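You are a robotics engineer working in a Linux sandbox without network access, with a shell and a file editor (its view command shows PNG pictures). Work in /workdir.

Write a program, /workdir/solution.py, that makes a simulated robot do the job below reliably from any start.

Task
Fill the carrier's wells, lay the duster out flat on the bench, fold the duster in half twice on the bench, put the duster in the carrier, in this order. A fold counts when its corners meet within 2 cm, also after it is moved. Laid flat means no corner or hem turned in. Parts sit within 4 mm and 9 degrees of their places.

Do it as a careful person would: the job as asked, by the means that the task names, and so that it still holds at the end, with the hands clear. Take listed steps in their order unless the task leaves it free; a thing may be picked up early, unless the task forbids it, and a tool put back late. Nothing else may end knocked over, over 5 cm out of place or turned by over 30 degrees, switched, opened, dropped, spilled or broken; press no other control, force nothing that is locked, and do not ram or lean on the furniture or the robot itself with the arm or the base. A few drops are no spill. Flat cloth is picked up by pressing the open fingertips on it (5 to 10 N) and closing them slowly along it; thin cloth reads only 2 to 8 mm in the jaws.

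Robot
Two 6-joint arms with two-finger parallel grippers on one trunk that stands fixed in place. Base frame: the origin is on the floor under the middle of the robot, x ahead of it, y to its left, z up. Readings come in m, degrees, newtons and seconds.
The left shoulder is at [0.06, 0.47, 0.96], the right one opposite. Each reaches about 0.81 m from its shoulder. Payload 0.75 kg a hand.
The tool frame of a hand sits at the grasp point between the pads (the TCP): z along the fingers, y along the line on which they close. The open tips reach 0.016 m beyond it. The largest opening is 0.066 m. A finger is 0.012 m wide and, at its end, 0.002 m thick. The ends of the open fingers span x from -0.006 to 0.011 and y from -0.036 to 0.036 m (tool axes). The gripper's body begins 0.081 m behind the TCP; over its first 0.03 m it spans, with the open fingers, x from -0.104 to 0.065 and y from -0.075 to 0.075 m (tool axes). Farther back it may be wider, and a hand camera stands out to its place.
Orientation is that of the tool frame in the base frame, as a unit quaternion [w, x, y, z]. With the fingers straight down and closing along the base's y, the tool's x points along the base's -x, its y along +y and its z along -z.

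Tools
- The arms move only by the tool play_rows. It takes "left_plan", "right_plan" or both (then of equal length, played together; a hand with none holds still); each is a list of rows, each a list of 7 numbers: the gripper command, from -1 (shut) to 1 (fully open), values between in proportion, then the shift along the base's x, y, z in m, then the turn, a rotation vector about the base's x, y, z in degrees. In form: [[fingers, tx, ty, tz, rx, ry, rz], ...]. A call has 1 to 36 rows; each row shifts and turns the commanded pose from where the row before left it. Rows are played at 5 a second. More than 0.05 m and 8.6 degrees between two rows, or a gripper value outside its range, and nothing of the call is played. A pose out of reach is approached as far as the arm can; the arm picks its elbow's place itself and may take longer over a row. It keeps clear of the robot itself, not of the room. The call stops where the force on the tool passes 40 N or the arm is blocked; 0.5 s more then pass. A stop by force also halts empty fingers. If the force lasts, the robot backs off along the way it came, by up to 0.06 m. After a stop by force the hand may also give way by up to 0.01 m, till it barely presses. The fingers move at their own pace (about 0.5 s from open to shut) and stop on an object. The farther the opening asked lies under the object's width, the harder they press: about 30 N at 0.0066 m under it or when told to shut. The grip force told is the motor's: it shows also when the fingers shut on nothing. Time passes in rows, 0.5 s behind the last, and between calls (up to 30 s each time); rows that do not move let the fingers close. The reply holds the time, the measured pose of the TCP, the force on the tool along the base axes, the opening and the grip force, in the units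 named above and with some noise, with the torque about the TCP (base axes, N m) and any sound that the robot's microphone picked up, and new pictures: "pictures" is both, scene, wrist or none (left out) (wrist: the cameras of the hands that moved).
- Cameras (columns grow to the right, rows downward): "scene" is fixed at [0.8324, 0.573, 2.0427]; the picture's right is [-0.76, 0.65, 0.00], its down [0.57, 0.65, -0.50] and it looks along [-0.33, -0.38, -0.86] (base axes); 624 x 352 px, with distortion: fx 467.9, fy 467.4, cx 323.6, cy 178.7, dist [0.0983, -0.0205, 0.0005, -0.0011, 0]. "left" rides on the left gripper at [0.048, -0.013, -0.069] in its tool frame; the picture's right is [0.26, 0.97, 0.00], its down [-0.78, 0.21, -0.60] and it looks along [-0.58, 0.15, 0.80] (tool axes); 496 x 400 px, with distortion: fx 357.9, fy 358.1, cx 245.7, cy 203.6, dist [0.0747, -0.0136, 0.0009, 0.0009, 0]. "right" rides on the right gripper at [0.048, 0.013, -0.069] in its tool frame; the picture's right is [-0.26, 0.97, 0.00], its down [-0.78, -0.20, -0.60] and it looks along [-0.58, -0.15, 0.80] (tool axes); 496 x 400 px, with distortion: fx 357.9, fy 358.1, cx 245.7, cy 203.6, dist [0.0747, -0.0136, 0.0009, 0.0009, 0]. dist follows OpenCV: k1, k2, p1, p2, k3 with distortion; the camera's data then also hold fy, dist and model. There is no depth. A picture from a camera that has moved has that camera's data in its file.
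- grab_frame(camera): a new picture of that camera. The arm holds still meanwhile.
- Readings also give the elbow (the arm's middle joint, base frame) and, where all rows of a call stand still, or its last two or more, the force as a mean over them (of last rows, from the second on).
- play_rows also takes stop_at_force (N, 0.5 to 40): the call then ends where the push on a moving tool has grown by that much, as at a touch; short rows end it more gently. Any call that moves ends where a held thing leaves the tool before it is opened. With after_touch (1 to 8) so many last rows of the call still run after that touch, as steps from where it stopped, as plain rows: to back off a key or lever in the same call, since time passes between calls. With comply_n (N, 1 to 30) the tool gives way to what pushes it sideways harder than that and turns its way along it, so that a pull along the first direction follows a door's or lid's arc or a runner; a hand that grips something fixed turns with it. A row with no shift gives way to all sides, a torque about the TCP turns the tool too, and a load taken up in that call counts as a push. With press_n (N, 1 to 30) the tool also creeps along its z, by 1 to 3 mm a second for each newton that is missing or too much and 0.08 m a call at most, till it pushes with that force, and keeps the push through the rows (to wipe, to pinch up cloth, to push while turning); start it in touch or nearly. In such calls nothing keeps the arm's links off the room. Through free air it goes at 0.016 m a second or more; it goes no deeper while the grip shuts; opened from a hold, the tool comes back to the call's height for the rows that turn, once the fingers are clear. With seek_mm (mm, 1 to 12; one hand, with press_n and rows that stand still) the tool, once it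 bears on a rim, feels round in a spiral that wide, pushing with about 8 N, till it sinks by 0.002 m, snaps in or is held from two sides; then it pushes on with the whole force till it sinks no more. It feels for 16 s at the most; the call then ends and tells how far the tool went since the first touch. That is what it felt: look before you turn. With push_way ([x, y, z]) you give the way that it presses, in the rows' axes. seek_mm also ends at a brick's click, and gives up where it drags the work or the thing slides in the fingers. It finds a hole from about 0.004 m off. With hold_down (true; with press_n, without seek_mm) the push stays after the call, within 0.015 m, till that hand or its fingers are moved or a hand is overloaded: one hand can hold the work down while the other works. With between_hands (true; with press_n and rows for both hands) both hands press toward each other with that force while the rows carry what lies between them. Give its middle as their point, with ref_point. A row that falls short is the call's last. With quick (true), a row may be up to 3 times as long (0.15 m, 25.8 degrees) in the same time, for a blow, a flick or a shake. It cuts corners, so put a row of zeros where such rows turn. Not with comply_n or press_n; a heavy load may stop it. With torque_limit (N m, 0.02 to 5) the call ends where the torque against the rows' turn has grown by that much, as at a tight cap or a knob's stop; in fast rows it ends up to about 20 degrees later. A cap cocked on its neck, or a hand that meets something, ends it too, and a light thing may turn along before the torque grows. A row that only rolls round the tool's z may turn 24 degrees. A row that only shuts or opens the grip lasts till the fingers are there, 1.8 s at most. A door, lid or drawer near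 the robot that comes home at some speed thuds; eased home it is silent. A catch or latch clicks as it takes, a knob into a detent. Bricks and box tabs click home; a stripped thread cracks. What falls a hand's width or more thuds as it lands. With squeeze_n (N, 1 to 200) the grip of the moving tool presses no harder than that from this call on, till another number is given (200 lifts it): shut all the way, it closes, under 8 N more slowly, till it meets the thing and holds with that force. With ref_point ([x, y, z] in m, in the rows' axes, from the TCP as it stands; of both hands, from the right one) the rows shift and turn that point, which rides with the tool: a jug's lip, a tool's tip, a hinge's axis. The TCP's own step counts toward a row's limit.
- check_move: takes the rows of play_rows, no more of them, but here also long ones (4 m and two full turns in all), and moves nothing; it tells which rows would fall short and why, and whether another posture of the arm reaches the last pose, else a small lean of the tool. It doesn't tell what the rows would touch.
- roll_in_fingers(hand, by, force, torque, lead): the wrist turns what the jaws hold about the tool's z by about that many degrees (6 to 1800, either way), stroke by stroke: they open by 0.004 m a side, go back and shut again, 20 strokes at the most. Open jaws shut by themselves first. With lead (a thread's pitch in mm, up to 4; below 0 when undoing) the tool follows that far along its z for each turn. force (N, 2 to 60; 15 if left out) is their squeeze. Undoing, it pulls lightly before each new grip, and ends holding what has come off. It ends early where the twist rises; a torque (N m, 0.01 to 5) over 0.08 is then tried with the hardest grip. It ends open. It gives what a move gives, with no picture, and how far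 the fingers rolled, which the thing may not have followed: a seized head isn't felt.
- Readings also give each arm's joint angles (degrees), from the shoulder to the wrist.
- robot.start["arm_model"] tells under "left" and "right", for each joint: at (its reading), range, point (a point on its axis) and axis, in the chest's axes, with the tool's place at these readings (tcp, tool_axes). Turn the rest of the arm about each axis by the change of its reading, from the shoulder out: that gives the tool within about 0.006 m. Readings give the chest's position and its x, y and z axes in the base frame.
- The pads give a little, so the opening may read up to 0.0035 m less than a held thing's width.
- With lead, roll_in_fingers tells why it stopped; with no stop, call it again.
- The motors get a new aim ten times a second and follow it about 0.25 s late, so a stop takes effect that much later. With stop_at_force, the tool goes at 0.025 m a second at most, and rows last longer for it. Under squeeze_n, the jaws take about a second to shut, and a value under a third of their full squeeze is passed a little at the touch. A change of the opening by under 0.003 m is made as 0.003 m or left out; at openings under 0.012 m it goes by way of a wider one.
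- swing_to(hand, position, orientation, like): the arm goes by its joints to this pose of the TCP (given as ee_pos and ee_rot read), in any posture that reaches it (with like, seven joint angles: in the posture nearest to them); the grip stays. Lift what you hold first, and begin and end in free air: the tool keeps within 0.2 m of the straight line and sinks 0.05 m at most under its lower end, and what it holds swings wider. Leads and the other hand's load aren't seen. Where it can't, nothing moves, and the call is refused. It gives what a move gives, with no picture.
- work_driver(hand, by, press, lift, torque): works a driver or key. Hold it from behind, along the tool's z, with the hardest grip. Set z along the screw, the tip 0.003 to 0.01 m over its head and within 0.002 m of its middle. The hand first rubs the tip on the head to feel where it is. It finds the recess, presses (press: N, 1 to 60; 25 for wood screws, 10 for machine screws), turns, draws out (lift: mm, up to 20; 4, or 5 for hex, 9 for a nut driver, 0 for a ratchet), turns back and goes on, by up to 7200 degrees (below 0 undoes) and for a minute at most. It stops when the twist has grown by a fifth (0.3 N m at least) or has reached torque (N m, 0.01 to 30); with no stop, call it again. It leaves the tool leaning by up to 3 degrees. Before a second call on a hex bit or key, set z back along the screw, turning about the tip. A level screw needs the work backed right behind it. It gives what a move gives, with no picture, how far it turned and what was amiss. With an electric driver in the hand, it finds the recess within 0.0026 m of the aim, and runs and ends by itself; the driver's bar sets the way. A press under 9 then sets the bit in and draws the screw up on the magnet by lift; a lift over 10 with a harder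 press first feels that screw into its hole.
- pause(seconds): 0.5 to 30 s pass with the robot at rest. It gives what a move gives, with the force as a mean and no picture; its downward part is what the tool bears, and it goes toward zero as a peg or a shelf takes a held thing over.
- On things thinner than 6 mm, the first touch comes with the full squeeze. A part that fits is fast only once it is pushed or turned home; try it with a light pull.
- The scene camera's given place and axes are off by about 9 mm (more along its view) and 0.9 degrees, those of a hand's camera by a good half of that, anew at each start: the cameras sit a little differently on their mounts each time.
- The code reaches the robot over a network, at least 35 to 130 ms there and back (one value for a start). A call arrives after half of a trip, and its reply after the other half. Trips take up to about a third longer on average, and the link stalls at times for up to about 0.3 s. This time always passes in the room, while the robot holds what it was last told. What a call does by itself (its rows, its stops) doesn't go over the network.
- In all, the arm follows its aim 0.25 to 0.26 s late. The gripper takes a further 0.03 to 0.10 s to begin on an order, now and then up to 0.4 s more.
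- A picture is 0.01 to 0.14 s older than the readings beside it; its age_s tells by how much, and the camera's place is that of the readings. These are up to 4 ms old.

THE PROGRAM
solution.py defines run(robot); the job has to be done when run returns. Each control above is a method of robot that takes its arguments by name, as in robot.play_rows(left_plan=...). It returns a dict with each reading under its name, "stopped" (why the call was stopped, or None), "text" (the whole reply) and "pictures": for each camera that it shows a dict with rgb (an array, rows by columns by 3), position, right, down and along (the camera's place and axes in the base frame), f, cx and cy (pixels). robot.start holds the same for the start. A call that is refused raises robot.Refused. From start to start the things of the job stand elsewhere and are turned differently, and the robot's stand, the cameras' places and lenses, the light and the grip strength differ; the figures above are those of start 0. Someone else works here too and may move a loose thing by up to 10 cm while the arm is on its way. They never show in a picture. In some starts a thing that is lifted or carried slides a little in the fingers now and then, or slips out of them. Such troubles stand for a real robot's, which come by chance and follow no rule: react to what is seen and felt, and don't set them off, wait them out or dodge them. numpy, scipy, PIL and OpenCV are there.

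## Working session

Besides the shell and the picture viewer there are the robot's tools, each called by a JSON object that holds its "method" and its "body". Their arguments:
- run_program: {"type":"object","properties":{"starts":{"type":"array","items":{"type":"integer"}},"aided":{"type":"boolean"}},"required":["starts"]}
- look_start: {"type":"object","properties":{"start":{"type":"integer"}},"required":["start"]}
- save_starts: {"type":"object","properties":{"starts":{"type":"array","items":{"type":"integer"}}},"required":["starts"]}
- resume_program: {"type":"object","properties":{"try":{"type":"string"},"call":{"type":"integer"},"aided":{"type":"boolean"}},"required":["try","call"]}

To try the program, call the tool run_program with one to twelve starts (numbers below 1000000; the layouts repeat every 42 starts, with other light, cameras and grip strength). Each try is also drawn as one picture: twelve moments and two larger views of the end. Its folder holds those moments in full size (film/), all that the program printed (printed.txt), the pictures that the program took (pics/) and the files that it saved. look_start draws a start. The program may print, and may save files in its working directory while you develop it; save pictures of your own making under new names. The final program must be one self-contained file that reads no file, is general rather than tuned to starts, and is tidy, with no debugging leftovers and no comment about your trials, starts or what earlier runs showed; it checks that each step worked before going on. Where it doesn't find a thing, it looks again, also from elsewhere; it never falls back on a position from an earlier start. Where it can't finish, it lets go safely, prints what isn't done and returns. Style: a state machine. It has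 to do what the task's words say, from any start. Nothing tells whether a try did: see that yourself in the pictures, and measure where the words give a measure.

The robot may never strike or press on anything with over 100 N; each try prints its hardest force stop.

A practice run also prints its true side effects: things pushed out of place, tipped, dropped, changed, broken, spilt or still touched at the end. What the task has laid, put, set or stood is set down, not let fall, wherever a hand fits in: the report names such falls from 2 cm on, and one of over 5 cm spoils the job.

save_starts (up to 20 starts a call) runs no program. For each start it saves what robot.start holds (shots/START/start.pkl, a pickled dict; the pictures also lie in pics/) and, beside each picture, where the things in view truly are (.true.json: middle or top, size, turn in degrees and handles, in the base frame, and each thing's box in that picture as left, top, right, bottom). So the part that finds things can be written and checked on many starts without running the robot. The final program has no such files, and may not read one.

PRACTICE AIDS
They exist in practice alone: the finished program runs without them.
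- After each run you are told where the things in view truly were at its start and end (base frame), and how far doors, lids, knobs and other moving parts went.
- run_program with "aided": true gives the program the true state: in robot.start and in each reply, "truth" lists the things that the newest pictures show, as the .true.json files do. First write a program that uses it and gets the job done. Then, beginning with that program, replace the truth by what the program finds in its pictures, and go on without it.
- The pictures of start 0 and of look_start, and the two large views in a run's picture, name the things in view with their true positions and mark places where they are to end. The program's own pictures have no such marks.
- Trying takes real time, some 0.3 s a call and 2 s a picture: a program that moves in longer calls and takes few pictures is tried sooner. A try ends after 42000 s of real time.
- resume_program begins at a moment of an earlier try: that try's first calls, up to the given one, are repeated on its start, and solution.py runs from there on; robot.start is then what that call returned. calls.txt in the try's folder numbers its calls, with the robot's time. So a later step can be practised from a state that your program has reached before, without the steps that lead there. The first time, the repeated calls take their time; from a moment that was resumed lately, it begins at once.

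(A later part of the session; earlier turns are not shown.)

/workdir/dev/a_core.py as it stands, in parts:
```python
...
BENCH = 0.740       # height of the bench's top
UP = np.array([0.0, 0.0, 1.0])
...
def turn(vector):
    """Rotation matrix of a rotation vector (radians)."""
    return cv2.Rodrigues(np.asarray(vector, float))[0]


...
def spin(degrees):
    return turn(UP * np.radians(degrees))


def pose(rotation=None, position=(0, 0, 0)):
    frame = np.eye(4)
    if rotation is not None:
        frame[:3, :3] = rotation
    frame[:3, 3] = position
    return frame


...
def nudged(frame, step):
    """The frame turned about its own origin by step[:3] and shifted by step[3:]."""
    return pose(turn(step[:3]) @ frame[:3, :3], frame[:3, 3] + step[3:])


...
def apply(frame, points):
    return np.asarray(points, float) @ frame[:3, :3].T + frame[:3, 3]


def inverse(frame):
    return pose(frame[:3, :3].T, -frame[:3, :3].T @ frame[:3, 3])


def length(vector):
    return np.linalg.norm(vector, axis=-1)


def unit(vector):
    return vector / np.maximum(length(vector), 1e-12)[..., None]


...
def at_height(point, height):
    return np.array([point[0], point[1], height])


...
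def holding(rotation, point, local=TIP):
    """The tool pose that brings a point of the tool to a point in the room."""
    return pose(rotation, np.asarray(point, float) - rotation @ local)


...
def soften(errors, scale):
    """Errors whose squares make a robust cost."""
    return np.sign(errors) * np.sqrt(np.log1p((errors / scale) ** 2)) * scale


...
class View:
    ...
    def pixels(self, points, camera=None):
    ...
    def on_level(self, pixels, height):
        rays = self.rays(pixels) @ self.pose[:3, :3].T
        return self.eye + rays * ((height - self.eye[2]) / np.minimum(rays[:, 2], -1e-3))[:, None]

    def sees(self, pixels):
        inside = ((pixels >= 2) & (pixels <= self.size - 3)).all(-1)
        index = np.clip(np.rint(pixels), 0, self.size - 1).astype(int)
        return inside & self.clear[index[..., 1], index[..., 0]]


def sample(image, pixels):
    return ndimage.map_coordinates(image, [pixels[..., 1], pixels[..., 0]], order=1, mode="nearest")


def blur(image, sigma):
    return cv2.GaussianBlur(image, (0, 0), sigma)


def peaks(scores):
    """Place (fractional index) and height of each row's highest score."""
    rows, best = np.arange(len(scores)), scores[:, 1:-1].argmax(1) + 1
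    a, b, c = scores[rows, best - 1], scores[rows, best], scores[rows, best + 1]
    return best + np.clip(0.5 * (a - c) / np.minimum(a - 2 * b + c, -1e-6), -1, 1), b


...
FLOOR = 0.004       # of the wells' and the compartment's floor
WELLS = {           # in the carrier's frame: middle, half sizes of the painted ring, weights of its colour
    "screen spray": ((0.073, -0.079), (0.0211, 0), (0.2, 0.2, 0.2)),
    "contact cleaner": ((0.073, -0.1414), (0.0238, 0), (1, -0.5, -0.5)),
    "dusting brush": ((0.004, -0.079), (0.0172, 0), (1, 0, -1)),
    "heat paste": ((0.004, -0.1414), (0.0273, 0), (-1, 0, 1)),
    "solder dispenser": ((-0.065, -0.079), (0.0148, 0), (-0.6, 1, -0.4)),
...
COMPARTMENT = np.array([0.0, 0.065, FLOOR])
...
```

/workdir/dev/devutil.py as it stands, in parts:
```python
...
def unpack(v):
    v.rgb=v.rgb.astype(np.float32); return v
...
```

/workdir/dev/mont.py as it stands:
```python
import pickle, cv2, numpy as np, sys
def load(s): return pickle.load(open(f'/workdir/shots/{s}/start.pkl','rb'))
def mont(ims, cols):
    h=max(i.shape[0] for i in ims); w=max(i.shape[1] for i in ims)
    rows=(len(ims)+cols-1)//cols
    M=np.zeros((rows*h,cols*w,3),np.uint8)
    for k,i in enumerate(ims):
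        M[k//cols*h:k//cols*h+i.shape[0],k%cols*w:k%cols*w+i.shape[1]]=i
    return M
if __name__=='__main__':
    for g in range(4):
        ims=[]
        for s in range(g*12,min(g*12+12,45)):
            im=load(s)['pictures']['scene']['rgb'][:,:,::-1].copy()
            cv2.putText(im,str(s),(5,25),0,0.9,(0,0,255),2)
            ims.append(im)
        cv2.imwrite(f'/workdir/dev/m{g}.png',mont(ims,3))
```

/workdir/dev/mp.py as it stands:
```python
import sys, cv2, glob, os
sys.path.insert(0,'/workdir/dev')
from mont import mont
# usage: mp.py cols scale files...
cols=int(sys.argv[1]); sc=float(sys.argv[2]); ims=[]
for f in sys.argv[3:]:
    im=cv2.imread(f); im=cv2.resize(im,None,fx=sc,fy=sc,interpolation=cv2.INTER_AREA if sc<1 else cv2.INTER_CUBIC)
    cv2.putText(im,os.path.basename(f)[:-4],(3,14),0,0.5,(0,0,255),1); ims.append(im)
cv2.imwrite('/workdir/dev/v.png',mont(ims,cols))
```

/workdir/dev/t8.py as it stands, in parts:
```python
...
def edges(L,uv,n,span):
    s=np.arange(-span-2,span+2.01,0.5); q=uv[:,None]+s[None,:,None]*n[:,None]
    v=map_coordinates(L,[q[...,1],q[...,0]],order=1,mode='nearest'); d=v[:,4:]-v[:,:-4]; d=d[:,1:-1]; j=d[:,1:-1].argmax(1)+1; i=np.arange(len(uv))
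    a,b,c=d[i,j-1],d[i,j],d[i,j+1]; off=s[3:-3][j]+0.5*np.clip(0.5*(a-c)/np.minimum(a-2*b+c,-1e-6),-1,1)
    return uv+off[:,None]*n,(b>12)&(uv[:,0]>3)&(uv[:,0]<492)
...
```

{"method": "run_program", "body": {"starts": [0,1,32,21,34,26,5,13], "aided": true}}

```text
start 0: the program ran to its end; ended at 92 s after 51 calls; force stops 0; side effects: none; picture: runs/059_start0/film.png
truly, at the start (base frame, m): screen spray middle [0.606, -0.273, 0.796], turned -85.0 degrees; contact cleaner middle [0.595, -0.143, 0.791], turned -85.0 degrees; dusting brush middle [0.585, -0.019, 0.784], turned -85.0 degrees; heat paste middle [0.612, -0.338, 0.767], turned -85.0 degrees; solder dispenser middle [0.601, -0.208, 0.775], turned -85.0 degrees; fuse pack middle [0.59, -0.079, 0.77], turned -85.0 degrees; duster middle [0.475, 0.264, 0.761], its own corners [[0.448, 0.268, 0.741], [0.4, 0.195, 0.761], [0.602, 0.248, 0.741], [0.502, 0.373, 0.742]], 24% lying open; bench top [0.594, -0.098, 0.74], turned -85.0 degrees; carrier top [0.409, -0.129, 0.744], turned -85.0 degrees; folded blue t-shirt middle [0.522, -0.591, 0.769], turned -84.0 degrees; folded blue t-shirt middle [0.529, -0.597, 0.749], turned -87.0 degrees
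truly, at the end (base frame, m): screen spray middle [0.606, -0.273, 0.796], turned -85.0 degrees; contact cleaner middle [0.595, -0.143, 0.791], turned -85.0 degrees; dusting brush middle [0.585, -0.019, 0.784], turned -85.0 degrees; heat paste middle [0.612, -0.338, 0.767], turned -85.0 degrees; solder dispenser middle [0.601, -0.208, 0.775], turned -85.0 degrees; fuse pack middle [0.59, -0.079, 0.77], turned -85.0 degrees; duster middle [0.475, 0.264, 0.761], its own corners [[0.448, 0.268, 0.741], [0.4, 0.195, 0.761], [0.602, 0.248, 0.741], [0.502, 0.373, 0.742]], 24% lying open; bench top [0.594, -0.098, 0.74], turned -85.0 degrees; carrier top [0.409, -0.129, 0.744], turned -85.0 degrees; long steel tray middle [0.598, -0.178, 0.746], turned -85.0 degrees; house-call carrier middle [0.414, -0.194, 0.757], turned -85.0 degrees; blue plug middle [0.261, 0.661, 0.746], turned -85.0 degrees; blue lead middle [0.391, 0.671, 0.743]; white plug middle [0.253, 0.716, 0.746], turned -85.0 degrees; white lead middle [0.387, 0.726, 0.743]; yellow plug middle [0.257, 0.771, 0.746], turned -85.0 degrees
CHECKPOINT cal_0 try 059_start0 call 35

start 1: the program ran to its end; ended at 88 s after 49 calls; force stops 0; side effects: none; picture: runs/059_start1/film.png
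truly, at the start (base frame, m): screen spray middle [0.57, -0.365, 0.796], turned -93.0 degrees; contact cleaner middle [0.578, -0.236, 0.791], turned -93.0 degrees; dusting brush middle [0.585, -0.111, 0.784], turned -93.0 degrees; heat paste middle [0.566, -0.43, 0.767], turned -93.0 degrees; solder dispenser middle [0.574, -0.3, 0.775], turned -93.0 degrees; fuse pack middle [0.581, -0.171, 0.77], turned -93.0 degrees; duster middle [0.51, 0.17, 0.761], its own corners [[0.484, 0.178, 0.741], [0.426, 0.112, 0.761], [0.634, 0.136, 0.741], [0.552, 0.273, 0.742]], 24% lying open; bench top [0.577, -0.206, 0.74], turned -93.0 degrees; carrier top [0.389, -0.21, 0.744], turned -93.0 degrees; house-call carrier middle [0.385, -0.275, 0.757], turned -93.0 degrees; long steel tray middle [0.576, -0.27, 0.746], turned -93.0 degrees; folded blue t-shirt middle [0.436, -0.683, 0.769], turned -92.0 degrees; folded blue t-shirt middle [0.442, -0.691, 0.749], turned -95.0 degrees
truly, at the end (base frame, m): screen spray middle [0.57, -0.365, 0.796], turned -93.0 degrees; contact cleaner middle [0.578, -0.236, 0.791], turned -93.0 degrees; dusting brush middle [0.585, -0.111, 0.784], turned -93.0 degrees; heat paste middle [0.566, -0.43, 0.767], turned -93.0 degrees; solder dispenser middle [0.574, -0.3, 0.775], turned -93.0 degrees; fuse pack middle [0.581, -0.171, 0.77], turned -93.0 degrees; duster middle [0.51, 0.17, 0.761], its own corners [[0.484, 0.178, 0.741], [0.426, 0.112, 0.761], [0.634, 0.136, 0.741], [0.552, 0.273, 0.742]], 24% lying open; bench top [0.577, -0.206, 0.74], turned -93.0 degrees; carrier top [0.389, -0.21, 0.744], turned -93.0 degrees; long steel tray middle [0.576, -0.27, 0.746], turned -93.0 degrees; house-call carrier middle [0.385, -0.275,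 0.757], turned -93.0 degrees; blue plug middle [0.354, 0.593, 0.746], turned -93.0 degrees; white plug middle [0.354, 0.648, 0.746], turned -93.0 degrees; blue lead middle [0.485, 0.584, 0.743]; yellow plug middle [0.366, 0.703, 0.746], turned -93.0 degrees; white lead middle [0.488, 0.639, 0.743]
CHECKPOINT cal_1 try 059_start1 call 33

start 32: the program ran to its end; ended at 89 s after 49 calls; force stops 0; side effects: none; picture: runs/059_start32/film.png
truly, at the start (base frame, m): screen spray middle [0.593, -0.278, 0.796], turned -91.0 degrees; contact cleaner middle [0.596, -0.148, 0.791], turned -91.0 degrees; dusting brush middle [0.598, -0.023, 0.784], turned -91.0 degrees; heat paste middle [0.592, -0.343, 0.767], turned -91.0 degrees; solder dispenser middle [0.594, -0.213, 0.775], turned -91.0 degrees; fuse pack middle [0.597, -0.083, 0.77], turned -91.0 degrees; duster middle [0.523, 0.249, 0.761], its own corners [[0.498, 0.258, 0.741], [0.439, 0.193, 0.761], [0.647, 0.215, 0.741], [0.566, 0.353, 0.742]], 24% lying open; carrier top [0.399, -0.129, 0.744], turned -94.0 degrees; house-call carrier middle [0.394, -0.194, 0.757], turned -94.0 degrees; long steel tray middle [0.595, -0.183, 0.746], turned -91.0 degrees
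truly, at the end (base frame, m): screen spray middle [0.593, -0.278, 0.796], turned -91.0 degrees; contact cleaner middle [0.596, -0.148, 0.791], turned -91.0 degrees; dusting brush middle [0.598, -0.023, 0.784], turned -91.0 degrees; heat paste middle [0.592, -0.343, 0.767], turned -91.0 degrees; solder dispenser middle [0.594, -0.213, 0.775], turned -91.0 degrees; fuse pack middle [0.597, -0.083, 0.77], turned -91.0 degrees; duster middle [0.523, 0.249, 0.761], its own corners [[0.498, 0.258, 0.741], [0.439, 0.193, 0.761], [0.647, 0.215, 0.741], [0.566, 0.353, 0.742]], 24% lying open; bench top [0.587, -0.127, 0.74], turned -94.0 degrees; carrier top [0.399, -0.129, 0.744], turned -94.0 degrees; long steel tray middle [0.595, -0.183, 0.746], turned -91.0 degrees; house-call carrier middle [0.394, -0.194, 0.757], turned -94.0 degrees; blue plug middle [0.371, 0.674, 0.746], turned -94.0 degrees; white plug middle [0.371, 0.73, 0.746], turned -94.0 degrees; blue lead middle [0.502, 0.664, 0.743]; yellow plug middle [0.383, 0.784, 0.746], turned -94.0 degrees; white lead middle [0.505, 0.719, 0.743]
CHECKPOINT cal_32 try 059_start32 call 33

start 21: the program ran to its end; ended at 88 s after 49 calls; force stops 0; side effects: none; picture: runs/059_start21/film.png
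truly, at the start (base frame, m): screen spray middle [0.56, -0.301, 0.796], turned -95.0 degrees; contact cleaner middle [0.571, -0.172, 0.791], turned -95.0 degrees; dusting brush middle [0.582, -0.047, 0.784], turned -95.0 degrees; heat paste middle [0.554, -0.366, 0.767], turned -95.0 degrees; solder dispenser middle [0.565, -0.237, 0.775], turned -95.0 degrees; fuse pack middle [0.576, -0.107, 0.77], turned -95.0 degrees; duster middle [0.501, 0.265, 0.761], its own corners [[0.476, 0.273, 0.741], [0.418, 0.207, 0.761], [0.625, 0.231, 0.741], [0.544, 0.368, 0.742]], 24% lying open; carrier top [0.38, -0.115, 0.744], turned -93.0 degrees; folded blue t-shirt middle [0.426, -0.588, 0.769], turned -92.0 degrees; folded blue t-shirt middle [0.432, -0.595, 0.749], turned -95.0 degrees
truly, at the end (base frame, m): screen spray middle [0.56, -0.301, 0.796], turned -95.0 degrees; contact cleaner middle [0.571, -0.172, 0.791], turned -95.0 degrees; dusting brush middle [0.582, -0.047, 0.784], turned -95.0 degrees; heat paste middle [0.554, -0.366, 0.767], turned -95.0 degrees; solder dispenser middle [0.565, -0.237, 0.775], turned -95.0 degrees; fuse pack middle [0.576, -0.107, 0.77], turned -95.0 degrees; duster middle [0.501, 0.265, 0.761], its own corners [[0.476, 0.273, 0.741], [0.418, 0.207, 0.761], [0.625, 0.231, 0.741], [0.544, 0.368, 0.742]], 24% lying open; bench top [0.568, -0.111, 0.74], turned -93.0 degrees; carrier top [0.38, -0.115, 0.744], turned -93.0 degrees; long steel tray middle [0.568, -0.207, 0.746], turned -95.0 degrees; house-call carrier middle [0.376, -0.18, 0.757], turned -93.0 degrees; blue plug middle [0.347, 0.689, 0.746], turned -93.0 degrees; white plug middle [0.347, 0.744, 0.746], turned -93.0 degrees; blue lead middle [0.477, 0.68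, 0.743]; white lead middle [0.481, 0.734, 0.743]; yellow plug middle [0.359, 0.798, 0.746], turned -93.0 degrees
CHECKPOINT cal_21 try 059_start21 call 33

start 34: the program ran to its end; ended at 93 s after 53 calls; force stops 0; side effects: none; picture: runs/059_start34/film.png
truly, at the start (base frame, m): screen spray middle [0.625, -0.432, 0.796], turned -89.0 degrees; contact cleaner middle [0.622, -0.302, 0.791], turned -89.0 degrees; dusting brush middle [0.619, -0.177, 0.784], turned -89.0 degrees; heat paste middle [0.627, -0.497, 0.767], turned -89.0 degrees; solder dispenser middle [0.623, -0.367, 0.775], turned -89.0 degrees; fuse pack middle [0.62, -0.237, 0.77], turned -89.0 degrees; duster middle [0.515, 0.101, 0.761], its own corners [[0.489, 0.107, 0.741], [0.437, 0.036, 0.761], [0.641, 0.078, 0.741], [0.549, 0.207, 0.742]], 24% lying open; carrier top [0.427, -0.288, 0.744], turned -88.0 degrees; house-call carrier middle [0.428, -0.353, 0.757], turned -88.0 degrees; long steel tray middle [0.623, -0.337, 0.746], turned -89.0 degrees
truly, at the end (base frame, m): screen spray middle [0.625, -0.432, 0.796], turned -89.0 degrees; contact cleaner middle [0.622, -0.302, 0.791], turned -89.0 degrees; dusting brush middle [0.619, -0.177, 0.784], turned -89.0 degrees; heat paste middle [0.627, -0.497, 0.767], turned -89.0 degrees; solder dispenser middle [0.623, -0.367, 0.775], turned -89.0 degrees; fuse pack middle [0.62, -0.237, 0.77], turned -89.0 degrees; duster middle [0.515, 0.101, 0.761], its own corners [[0.489, 0.107, 0.741], [0.437, 0.036, 0.761], [0.641, 0.078, 0.741], [0.549, 0.207, 0.742]], 24% lying open; bench top [0.614, -0.268, 0.74], turned -88.0 degrees; carrier top [0.427, -0.288, 0.744], turned -88.0 degrees; long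 steel tray middle [0.623, -0.337, 0.746], turned -89.0 degrees; house-call carrier middle [0.428, -0.353, 0.757], turned -88.0 degrees; blue plug middle [0.324, 0.51, 0.746], turned -88.0 degrees; white plug middle [0.32, 0.564, 0.746], turned -88.0 degrees; blue lead middle [0.455, 0.512, 0.743]
CHECKPOINT cal_34 try 059_start34 call 37

start 26: the program ran to its end; ended at 91 s after 49 calls; force stops 0; side effects: none; picture: runs/059_start26/film.png
truly, at the start (base frame, m): screen spray middle [0.624, -0.416, 0.796], turned -86.0 degrees; contact cleaner middle [0.614, -0.286, 0.791], turned -86.0 degrees; dusting brush middle [0.605, -0.162, 0.784], turned -86.0 degrees; heat paste middle [0.628, -0.481, 0.767], turned -86.0 degrees; solder dispenser middle [0.619, -0.351, 0.775], turned -86.0 degrees; fuse pack middle [0.61, -0.222, 0.77], turned -86.0 degrees; duster middle [0.504, 0.124, 0.761], its own corners [[0.478, 0.13, 0.741], [0.426, 0.058, 0.761], [0.63, 0.103, 0.741], [0.536, 0.231, 0.742]], 24% lying open; bench top [0.607, -0.243, 0.74], turned -88.0 degrees; carrier top [0.42, -0.266, 0.744], turned -88.0 degrees; house-call carrier middle [0.423, -0.331, 0.757], turned -88.0 degrees; long steel tray middle [0.617, -0.321, 0.746], turned -86.0 degrees; folded blue t-shirt middle [0.514, -0.732, 0.769], turned -86.0 degrees; folded blue t-shirt middle [0.52, -0.739, 0.749], turned -89.0 degrees
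truly, at the end (base frame, m): screen spray middle [0.624, -0.416, 0.796], turned -86.0 degrees; contact cleaner middle [0.614, -0.286, 0.791], turned -86.0 degrees; dusting brush middle [0.605, -0.162, 0.784], turned -86.0 degrees; heat paste middle [0.628, -0.481, 0.767], turned -86.0 degrees; solder dispenser middle [0.619, -0.351, 0.775], turned -86.0 degrees; fuse pack middle [0.61, -0.222, 0.77], turned -86.0 degrees; duster middle [0.504, 0.124, 0.761], its own corners [[0.478, 0.13, 0.741], [0.426, 0.058, 0.761], [0.63, 0.103, 0.741], [0.536, 0.231, 0.742]], 24% lying open; bench top [0.607, -0.243, 0.74], turned -88.0 degrees; carrier top [0.42, -0.266, 0.744], turned -88.0 degrees; long steel tray middle [0.617, -0.321, 0.746], turned -86.0 degrees; house-call carrier middle [0.423, -0.331, 0.757], turned -88.0 degrees; blue plug middle [0.308, 0.53, 0.746], turned -88.0 degrees; white plug middle [0.302, 0.585, 0.746], turned -88.0 degrees; yellow plug middle [0.309, 0.641, 0.746], turned -88.0 degrees; blue lead middle [0.439, 0.534, 0.743]; white lead middle [0.436, 0.589, 0.743]
CHECKPOINT cal_26 try 059_start26 call 33

start 5: the program ran to its end; ended at 89 s after 49 calls; force stops 0; side effects: none; picture: runs/059_start5/film.png
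truly, at the start (base frame, m): screen spray middle [0.534, -0.347, 0.796], turned -98.0 degrees; contact cleaner middle [0.551, -0.218, 0.791], turned -98.0 degrees; dusting brush middle [0.567, -0.094, 0.784], turned -98.0 degrees; heat paste middle [0.525, -0.411, 0.767], turned -98.0 degrees; solder dispenser middle [0.542, -0.283, 0.775], turned -98.0 degrees; fuse pack middle [0.56, -0.154, 0.77], turned -98.0 degrees; duster middle [0.506, 0.203, 0.761], its own corners [[0.481, 0.213, 0.741], [0.419, 0.151, 0.761], [0.628, 0.162, 0.741], [0.555, 0.304, 0.742]], 24% lying open; bench top [0.55, -0.176, 0.74], turned -97.0 degrees; carrier top [0.362, -0.169, 0.744], turned -97.0 degrees; house-call carrier middle [0.354, -0.233, 0.757], turned -97.0 degrees; long steel tray middle [0.546, -0.253, 0.746], turned -98.0 degrees
truly, at the end (base frame, m): screen spray middle [0.534, -0.347, 0.796], turned -98.0 degrees; contact cleaner middle [0.551, -0.218, 0.791], turned -98.0 degrees; dusting brush middle [0.567, -0.094, 0.784], turned -98.0 degrees; heat paste middle [0.525, -0.411, 0.767], turned -98.0 degrees; solder dispenser middle [0.542, -0.283, 0.775], turned -98.0 degrees; fuse pack middle [0.56, -0.154, 0.77], turned -98.0 degrees; duster middle [0.506, 0.203, 0.761], its own corners [[0.481, 0.213, 0.741], [0.419, 0.151, 0.761], [0.628, 0.162, 0.741], [0.555, 0.304, 0.742]], 24% lying open; bench top [0.55, -0.176, 0.74], turned -97.0 degrees; carrier top [0.362, -0.169, 0.744], turned -97.0 degrees; long steel tray middle [0.546, -0.253, 0.746], turned -98.0 degrees; house-call carrier middle [0.354, -0.233, 0.757], turned -97.0 degrees; blue plug middle [0.377, 0.635, 0.746], turned -97.0 degrees; white plug middle [0.38, 0.69, 0.746], turned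 -97.0 degrees; blue lead middle [0.507, 0.619, 0.743]; yellow plug middle [0.395, 0.744, 0.746], turned -97.0 degrees; white lead middle [0.513, 0.673, 0.743]
CHECKPOINT cal_5 try 059_start5 call 33

start 13: the program ran to its end; ended at 90 s after 49 calls; force stops 0; side effects: none; picture: runs/059_start13/film.png
truly, at the start (base frame, m): screen spray middle [0.601, -0.429, 0.796], turned -87.0 degrees; contact cleaner middle [0.593, -0.299, 0.791], turned -87.0 degrees; dusting brush middle [0.585, -0.174, 0.784], turned -87.0 degrees; heat paste middle [0.605, -0.494, 0.767], turned -87.0 degrees; solder dispenser middle [0.597, -0.364, 0.775], turned -87.0 degrees; fuse pack middle [0.589, -0.234, 0.77], turned -87.0 degrees; duster middle [0.482, 0.097, 0.761], its own corners [[0.456, 0.102, 0.741], [0.404, 0.032, 0.761], [0.609, 0.074, 0.741], [0.515, 0.204, 0.742]], 24% lying open; bench top [0.582, -0.272, 0.74], turned -88.0 degrees; carrier top [0.395, -0.292, 0.744], turned -88.0 degrees; house-call carrier middle [0.397, -0.357, 0.757], turned -88.0 degrees; long steel tray middle [0.595, -0.334, 0.746], turned -87.0 degrees
truly, at the end (base frame, m): screen spray middle [0.601, -0.429, 0.796], turned -87.0 degrees; contact cleaner middle [0.593, -0.299, 0.791], turned -87.0 degrees; dusting brush middle [0.585, -0.174, 0.784], turned -87.0 degrees; heat paste middle [0.605, -0.494, 0.767], turned -87.0 degrees; solder dispenser middle [0.597, -0.364, 0.775], turned -87.0 degrees; fuse pack middle [0.589, -0.234, 0.77], turned -87.0 degrees; duster middle [0.482, 0.097, 0.761], its own corners [[0.456, 0.102, 0.741], [0.404, 0.032, 0.761], [0.609, 0.074, 0.741], [0.515, 0.204, 0.742]], 24% lying open; bench top [0.582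, -0.272, 0.74], turned -88.0 degrees; carrier top [0.395, -0.292, 0.744], turned -88.0 degrees; long steel tray middle [0.595, -0.334, 0.746], turned -87.0 degrees; house-call carrier middle [0.397, -0.357, 0.757], turned -88.0 degrees; blue plug middle [0.29, 0.505, 0.746], turned -88.0 degrees; white plug middle [0.285, 0.56, 0.746], turned -88.0 degrees; yellow plug middle [0.292, 0.615, 0.746], turned -88.0 degrees; blue lead middle [0.421, 0.507, 0.743]; white lead middle [0.419, 0.562, 0.743]
CHECKPOINT cal_13 try 059_start13 call 33
```

```bash
cd /workdir; python3 dev/mp.py 4 0.9 $(ls runs/059_start0/pics/*right.png | tail -8)
```

```text
(no output)
```

View /workdir/dev/v.png

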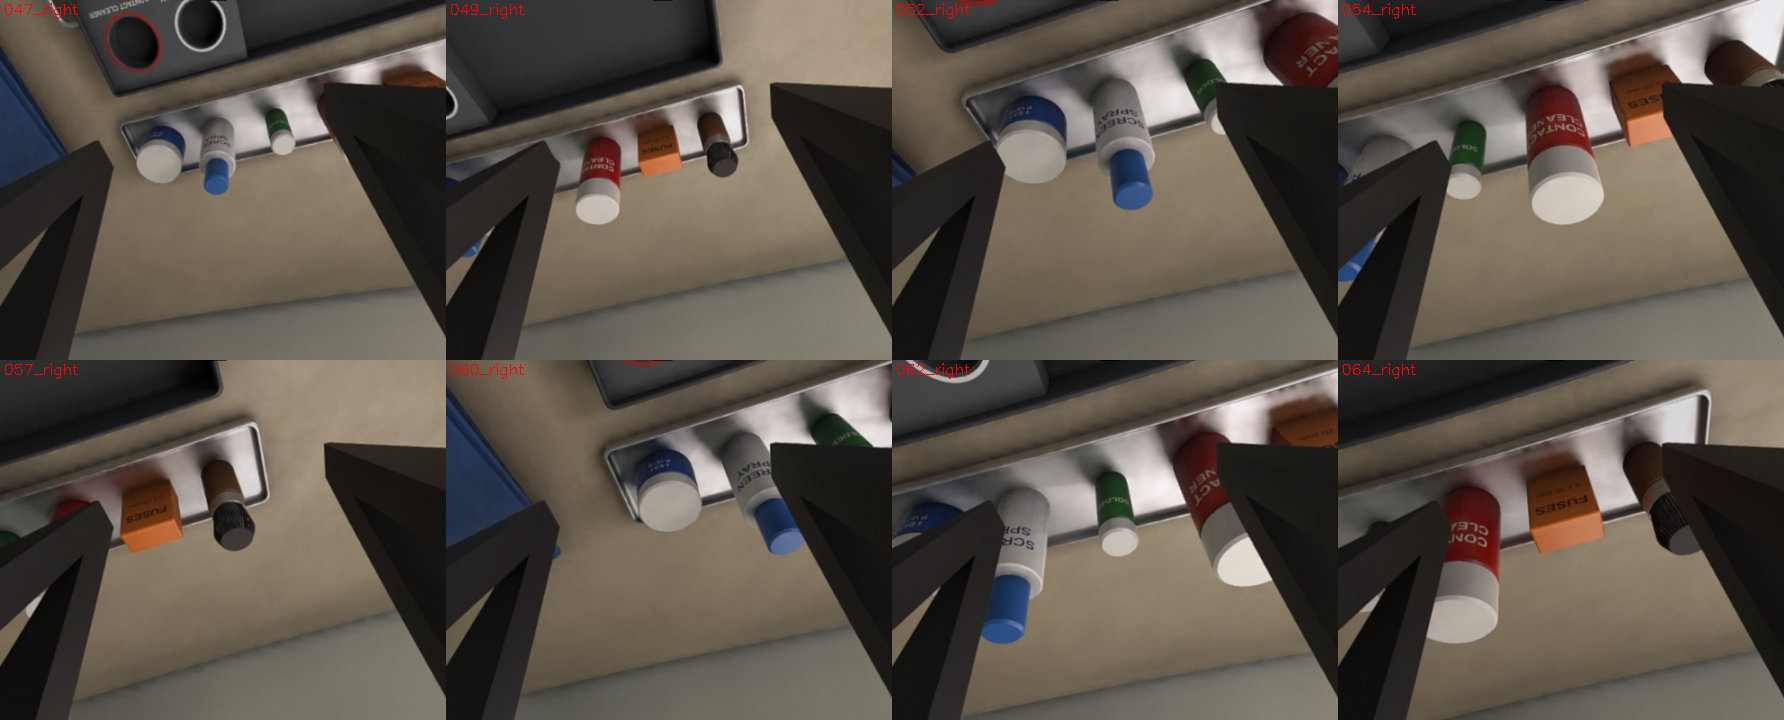

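```bash
cd /workdir; cat > dev/t15.py <<'E'
import sys; sys.path.insert(0,'/workdir/dev')
from devutil import *
from mont import mont
ims=[]
for S in (0,26):
    T,V,C=pickle.load(open('/workdir/runs/059_start%d/log.pkl'%S,'rb'))
    for n,v in V[2:]:
        v=unpack(v); p=np.array(T[n]['centre']); c=v.pixels(p); d=length(v.eye-p); k=int(0.06/d*358)
        im=cv2.getRectSubPix(np.uint8(v.rgb[...,::-1]),(int(1.3*k),2*k),tuple(map(float,c)))
        ims.append(cv2.resize(im[::-1,::-1],(300,460),interpolation=cv2.INTER_CUBIC))
cv2.imwrite('/workdir/dev/v.png',mont(ims,6))
E
python3 dev/t15.py
```

```text
(no output)
```

View /workdir/dev/v.png

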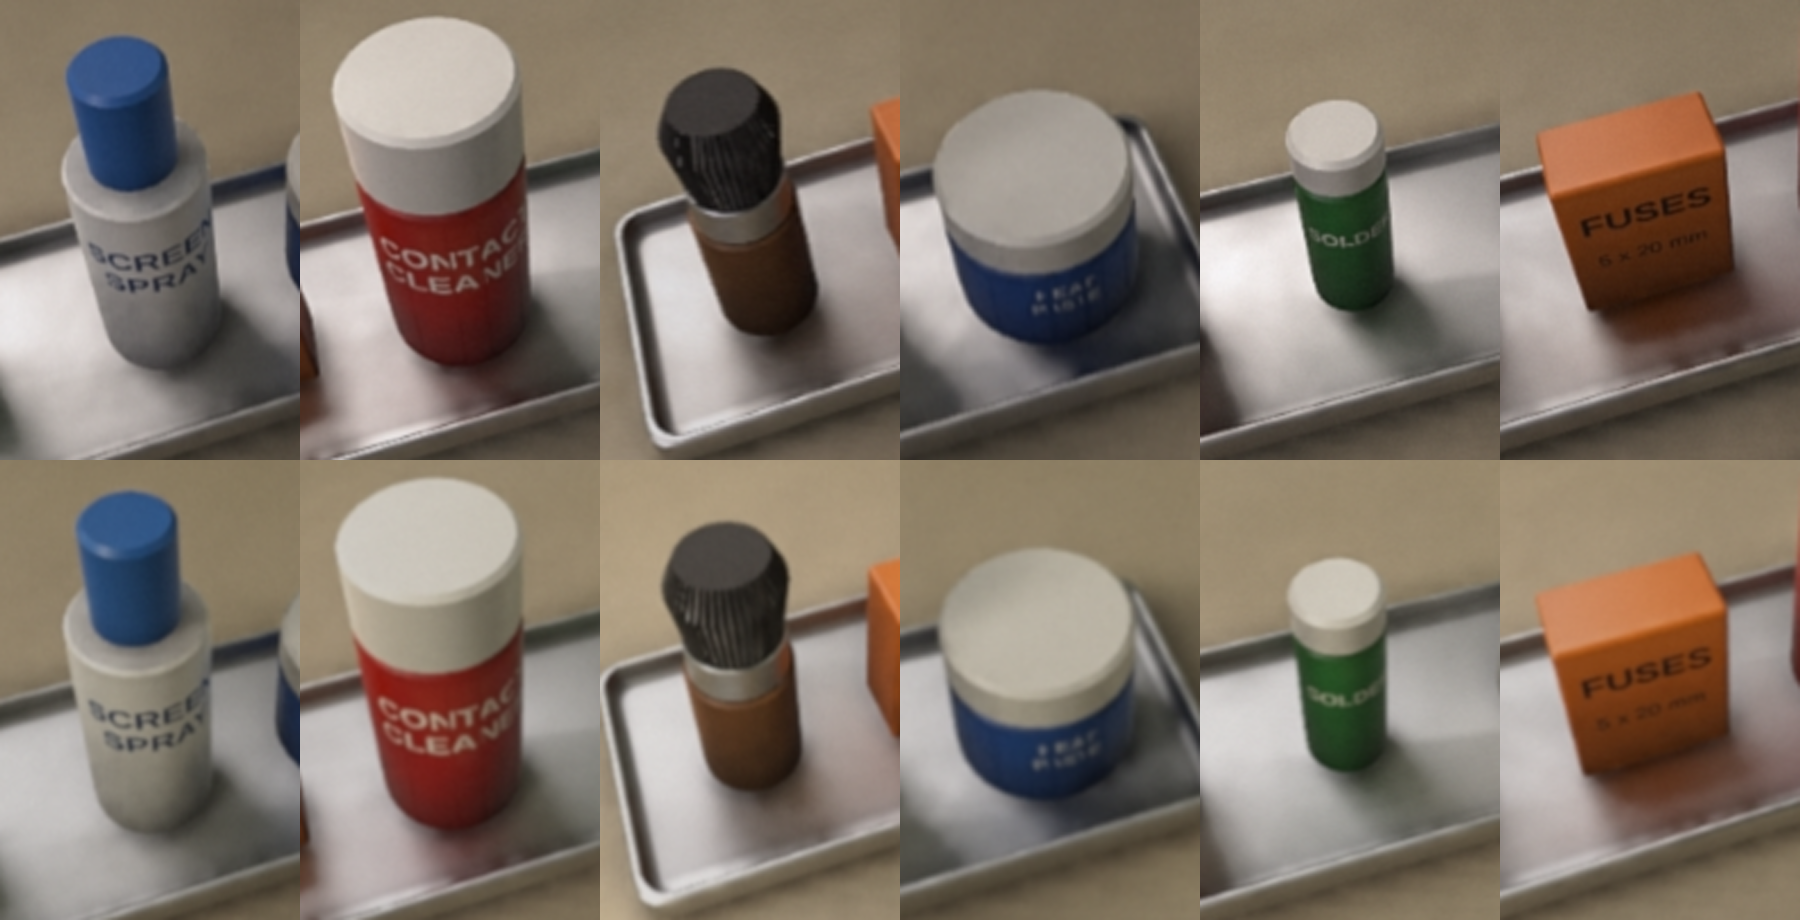

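```bash
cd /workdir; cat > dev/b_sight.py <<'E'
from a_core import *


# ---------------------------------------------------------------- seeing the parts

COLOURS = {     # middle and spread of log(red / green), log(blue / green) and log(brightness)
    "white": ((0.04, -0.05, 5.1), (0.1, 0.13, 0.6)),
    "steel": ((0.06, -0.07, 4.6), (0.12, 0.15, 0.7)),
    "black": ((0.05, -0.04, 3.6), (0.15, 0.15, 0.6)),
    "red": ((1.45, 0.03, 4.1), (0.5, 0.25, 0.9)),
    "green": ((-0.8, -0.75, 3.8), (0.35, 0.35, 0.9)),
    "blue": ((-0.55, 0.5, 4.2), (0.3, 0.3, 0.9)),
    "orange": ((0.65, -0.75, 4.6), (0.22, 0.4, 0.7)),
    "brown": ((0.48, -0.5, 4.0), (0.18, 0.25, 0.6)),
}


def colour_maps(view):
    """For each colour, how well each pixel matches it (0 to 1)."""
    rgb = blur(view.rgb, 0.8) + 12
    traits = np.log(np.dstack([rgb[..., 0] / rgb[..., 1], rgb[..., 2] / rgb[..., 1], rgb.mean(2)]))
    return {name: 1 / (1 + (((traits - np.float32(middle)) / np.float32(spread)) ** 2).sum(2) ** 2 / 4)
            for name, (middle, spread) in COLOURS.items()}


def turned(*profile):
    """Corner points of a round piece, from (height, radius) pairs in mm."""
    angles = np.arange(32) * np.pi / 16
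    return np.vstack([np.c_[r * np.cos(angles), r * np.sin(angles), np.full(32, z)] for z, r in profile]) / 1000


class Part:
    """A thing for one of the wells. Its frame sits in the middle of its foot, z along its height."""

    def __init__(self, name, colour, hold, pieces):
        self.name, self.colour, self.hold, self.pieces = name, colour, hold, pieces
        self.points = np.vstack(list(pieces.values()))
        self.height, self.radius = self.points[:, 2].max(), length(self.points[:, :2]).max()
        self.round = not WELLS[name][1][1]
        self.frame = None       # where it was last seen

    def poses(self, fallen):
        """The ways in which it can rest on a level top, as rotations."""
        if not fallen:
            return [np.eye(3)] if self.round else [spin(yaw) for yaw in range(-90, 90, 15)]
        sides = [turn([0, np.pi / 2, 0])] + ([] if self.round else [turn([np.pi / 2, 0, 0])])
        return [spin(yaw) @ side for side in sides for yaw in range(0, 360 if self.round else 180, 15)]

    def drawn(self, view, frame):
        """For each colour: points of its outline (part frame), their pixels, outward normals, and pixels inside."""
        eye, nearer, result = apply(inverse(frame), view.eye), [], {}

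        def free(pixels, margin):
            beyond = [((pixels[:, None] - corners) * normals).sum(2).max(1) for corners, normals in nearer]
            return np.min(beyond + [np.full(len(pixels), np.inf)], 0) > margin
        for colour, points in sorted(self.pieces.items(), key=lambda piece: max(
                piece[1][:, 2].min() - eye[2], eye[2] - piece[1][:, 2].max())):
            pixels = view.pixels(apply(frame, points))
            hull = cv2.convexHull(np.float32(pixels), returnPoints=False).ravel()
            ring = np.r_[hull, hull[0]]
            sides = np.diff(pixels[ring], axis=0)
            normals, along = unit(sides)[:, ::-1] * [1, -1], np.r_[0, np.cumsum(length(sides))]
            stops = (np.arange(60) + 0.5) / 60 * along[-1]
            rim = np.stack([np.interp(stops, along, column) for column in points[ring].T], -1)
            seen, middle = view.pixels(apply(frame, rim)), pixels[hull].mean(0)
            inner = np.vstack([middle + (seen[k::2] - middle) * share for k, share in ((0, 0.85), (1, 0.65), (0, 0.35))])
            keep = free(seen, 2.0)
            result[colour] = rim[keep], seen[keep], normals[np.searchsorted(along, stops) - 1][keep], inner[free(inner, 0.7)]
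            nearer.append((pixels[hull], normals))
        return result

    def likeness(self, view, maps, frame, shifts=np.zeros((1, 2))):
        """How well the picture shows the part in this pose (up to 1), for some shifts in pixels."""
        reach = 0.003 * view.focal[0] / length(view.eye - apply(frame, UP * self.height / 2))
        total, weights = 0.0, 0.0
        for colour, (_, rim, normals, inner) in self.drawn(view, frame).items():
            if len(inner) < 5 or len(rim) < 5:
                continue
            means = []
            for pixels, unknown in ((inner, 0.3), (rim + reach * normals, 0.1)):
                pixels = pixels[None] + shifts[:, None]
                means.append(np.where(view.sees(pixels), sample(maps[colour], pixels), unknown).mean(1))
            main = colour == self.colour
            total = total + (1 + main) * np.log(np.maximum(means[0] - (1.0 if main else 0.15) * means[1], 0.02))
            weights += 1 + main
        return np.exp(total / weights) if weights > 1 else np.zeros(len(shifts))

    def fit(self, view, maps, frame, freedom, spans=(0.005, 0.003, 0.0015)):
        """Pull the outline onto the picture's edges. freedom maps unit errors to a step of nudged()."""
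        tones = np.sqrt(blur(view.rgb, 0.7) + 8)
        pivot = pose(position=UP * self.hold)
        scale = view.focal[0] / length(view.eye - apply(frame, UP * self.height / 2))

        def moved(unknowns):
            return nudged(frame @ pivot, freedom @ unknowns) @ inverse(pivot)
        unknowns, share = np.zeros(freedom.shape[1]), 0.0
        for span in np.maximum(np.array(spans) * scale, 2.0):
            marks, normals, found, count = [], [], [], 0
            offsets = np.arange(-span - 1.5, span + 1.6, 0.5)
            for colour, (points, pixels, outward, _) in self.drawn(view, moved(unknowns)).items():
                lines = pixels[:, None] + offsets[None, :, None] * outward[:, None]
                values = np.stack([sample(tones[..., k], lines) for k in range(3)], -1)
                inside = sample(maps[colour], lines)
                scores = length(values[:, 6:] - values[:, :-6]) * (0.15 + inside[:, :-6]) * (1.5 - inside[:, 6:])
                index, height = peaks(scores)
                good = view.sees(lines).all(1) & (height > 0.35)
                marks.append(points[good])
                normals.append(outward[good])
                found.append((pixels + (index * 0.5 - span)[:, None] * outward)[good])
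                count += view.sees(lines).all(1).sum()
            marks, normals, found = np.vstack(marks), np.vstack(normals), np.vstack(found)
            if len(marks) < 12:
                return frame, 0.0

            def errors(trial):
                return ((view.pixels(apply(moved(trial), marks)) - found) * normals).sum(1)
            unknowns = least_squares(lambda trial: np.r_[soften(errors(trial), span / 3) / 1.5, trial], unknowns, method="lm").x
            share = (abs(errors(unknowns)) < max(1.0, 0.0006 * scale)).sum() / count
        return moved(unknowns), share

    def search(self, view, maps, fallen=False):
        """Its likeliest pose in a view, resting on the bench or the tray, and the likeness."""
        patches, count = ndimage.label(ndimage.binary_opening(ndimage.binary_closing(
            (maps[self.colour] > 0.5) & view.clear, iterations=2), iterations=2))
        sizes = np.bincount(patches.ravel(), minlength=2)[1:]
        heart, trials = self.pieces[self.colour].mean(0), []
        for patch in [k + 1 for k in np.argsort(-sizes)[:5] if sizes[k] > 50]:
            pixel = np.argwhere(patches == patch).mean(0)[::-1]
            for rotation in self.poses(fallen):
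                level = BENCH + FLOOR - ((self.points - heart) @ rotation[2]).min()
                middle = view.on_level(pixel, level)[0]
                distance = length(middle - view.eye)
                if 0.06 < distance < 0.8:
                    shifts = (np.argwhere(np.ones((9, 9))) - 4) * 0.003 * view.focal[0] / distance
                    scores = self.likeness(view, maps, holding(rotation, middle, heart), shifts)
                    middle = view.on_level(pixel + shifts[scores.argmax()], level)[0]
                    trials.append((scores.max(), holding(rotation, middle, heart)))
        best = None, 0.0
        for score, frame in sorted(trials, key=lambda trial: -trial[0])[:3]:
            if score > max(0.3, best[1] - 0.2):
                yaw = 0.0 if self.round and not fallen else 0.3
                frame, share = self.fit(view, maps, frame, np.diag([0.004, 0.004, yaw, 0.02, 0.02, 0.002]))
                score = self.likeness(view, maps, frame)[0] * min(1.0, 0.5 + share)
                self.share = share
                if score > best[1]:
                    best = frame, score
        return best


def make_parts():
    box = np.array([[x, y, z] for x in (-0.011, 0.011) for y in (-0.021, 0.021) for z in (0, 0.052)])
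    return [
        Part("screen spray", "blue", 0.066, {"white": turned((0, 17.5), (76, 17.5), (78, 15.5)), "blue": turned((78, 10.5), (104, 10.5), (105, 9.5))}),
        Part("heat paste", "blue", 0.036, {"blue": turned((0, 23.5), (34, 23.5)), "white": turned((34, 24), (45, 24), (46, 23))}),
        Part("contact cleaner", "red", 0.08, {"red": turned((0, 20), (72, 20)), "white": turned((72, 20.5), (94, 20.5), (95, 19.5))}),
        Part("dusting brush", "brown", 0.048, {"brown": turned((0, 13.5), (40, 13.5)), "steel": turned((40, 13), (50, 13)),
                                              "black": turned((50, 11), (69, 14.5), (80, 11.5))}),
        Part("solder dispenser", "green", 0.048, {"green": turned((0, 11), (52, 11)), "white": turned((52, 11.5), (61, 11.5), (62, 10.5))}),
        Part("fuse pack", "orange", 0.042, {"orange": box}),
    ]
E
cat > dev/t16.py <<'E'
import sys; sys.path.insert(0,'/workdir/dev')
from devutil import *
from b_sight import *
from mont import mont
def overlay(part,v,F,size=(220,330)):
    p=apply(F,UP*part.height/2); c=v.pixels(p); k=int(0.06/length(v.eye-p)*358); w=int(k*2*size[0]/size[1])
    im=cv2.getRectSubPix(np.uint8(v.rgb[...,::-1]),(w,2*k),tuple(map(float,c))); im=cv2.resize(im,size,interpolation=cv2.INTER_CUBIC); s=np.array(size)/[w,2*k]
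    for col,(_,px,_,inn) in part.drawn(v,F).items():
        for q in (px-c)*s+np.array(size)/2-0.5: cv2.circle(im,tuple(np.rint(q).astype(int).tolist()),1,(0,255,255),-1)
    return np.ascontiguousarray(im[::-1,::-1])
if __name__=='__main__':
  ims=[]; parts={p.name:p for p in make_parts()}; out=[]
  for S in (0,26,1,32,21,34,5,13):
    T,V,C=pickle.load(open('/workdir/runs/059_start%d/log.pkl'%S,'rb')); off=apply(C,COMPARTMENT)-T['carrier']['top']; s=''
    for n,v in V[2:]:
        v=unpack(v); t0=time.time(); maps=colour_maps(v); F,sc=parts[n].search(v,maps)
        if F is None: s+=' | none'; continue
        e=(F[:3,3]-off-at_height(T[n]['centre'],0.744))*1e3; s+=' | %4.1f %4.1f %4.1f %.2f %.2f'%(*e,sc,parts[n].share); out.append((n,v,F))
        if S in (0,26): ims.append(overlay(parts[n],v,F,(300,450)))
    print(S,s,'%.2f'%(time.time()-t0))
  cv2.imwrite('/workdir/dev/v.png',mont(ims,6)); pickle.dump(out,open('/tmp/fits.pkl','wb'))
E
python3 dev/t16.py
```

```text
0  |  0.1  0.7  1.1 0.80 0.75 |  3.1 -0.1  1.5 0.53 0.27 |  4.9  0.6  0.2 0.67 0.66 |  1.7  1.6  0.4 0.56 0.82 |  2.6  0.5  0.7 0.47 0.83 |  7.7  1.2 -2.6 0.62 0.85 0.16
26  | -1.5  0.2  1.0 0.83 0.78 |  1.1 -0.3  1.5 0.50 0.28 |  3.5  0.1  0.7 0.74 0.61 |  0.6  0.2  0.4 0.58 0.70 |  1.5 -0.2  0.2 0.53 0.87 | -1.1 -2.1 -0.4 0.71 0.88 0.15
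1  | -2.7 -3.7  2.0 0.73 0.72 |  1.5 -3.8  2.1 0.51 0.90 |  6.3 -4.2  2.8 0.45 0.25 | -1.6 -3.5  0.1 0.66 0.92 |  0.8 -4.7  0.9 0.44 0.92 |  1.0 -6.3 -0.6 0.64 0.48 0.14
32  | -1.8 -3.7  1.6 0.82 0.70 |  3.1 -4.5  3.1 0.53 0.34 |  9.6 -5.0  2.7 0.59 0.66 | -1.8 -3.3 -0.3 0.66 0.86 |  2.5 -4.4  1.6 0.49 0.88 | 10.9 -5.4 -2.0 0.69 0.97 0.15
21  | -2.5 -1.8  1.0 0.80 0.74 |  1.2 -3.0  1.8 0.48 0.28 |  6.2 -3.9  0.4 0.58 0.61 | -1.9 -1.2  0.8 0.62 0.81 |  1.2 -2.4  0.6 0.47 0.83 |  8.8 -3.9 -3.6 0.74 0.45 0.13
34  | -0.5 -1.6  0.8 0.81 0.71 |  1.2 -2.0  1.5 0.46 0.29 |  4.6 -2.5  0.9 0.62 0.53 | -0.6 -1.5  0.0 0.62 0.84 |  1.8 -1.6  0.4 0.54 0.91 |  7.3 -2.3 -3.1 0.70 0.88 0.14
5  | -1.5 -0.8  1.4 0.80 0.69 |  0.6 -2.0  1.1 0.47 0.28 |  3.0 -2.2  0.2 0.58 0.60 |  1.0 -0.6  0.8 0.63 0.89 |  1.5 -0.9  0.5 0.52 0.86 |  4.6 -2.4 -3.4 0.62 0.47 0.16
13  | -3.6  0.4  1.1 0.81 0.72 | -0.2 -0.5 -0.1 0.53 0.94 |  1.0 -1.0 -0.3 0.64 0.61 | -0.6  0.4 -0.7 0.65 0.87 | -0.0 -0.3 -0.6 0.55 0.86 |  3.7 -1.2 -3.4 0.73 0.93 0.13
```

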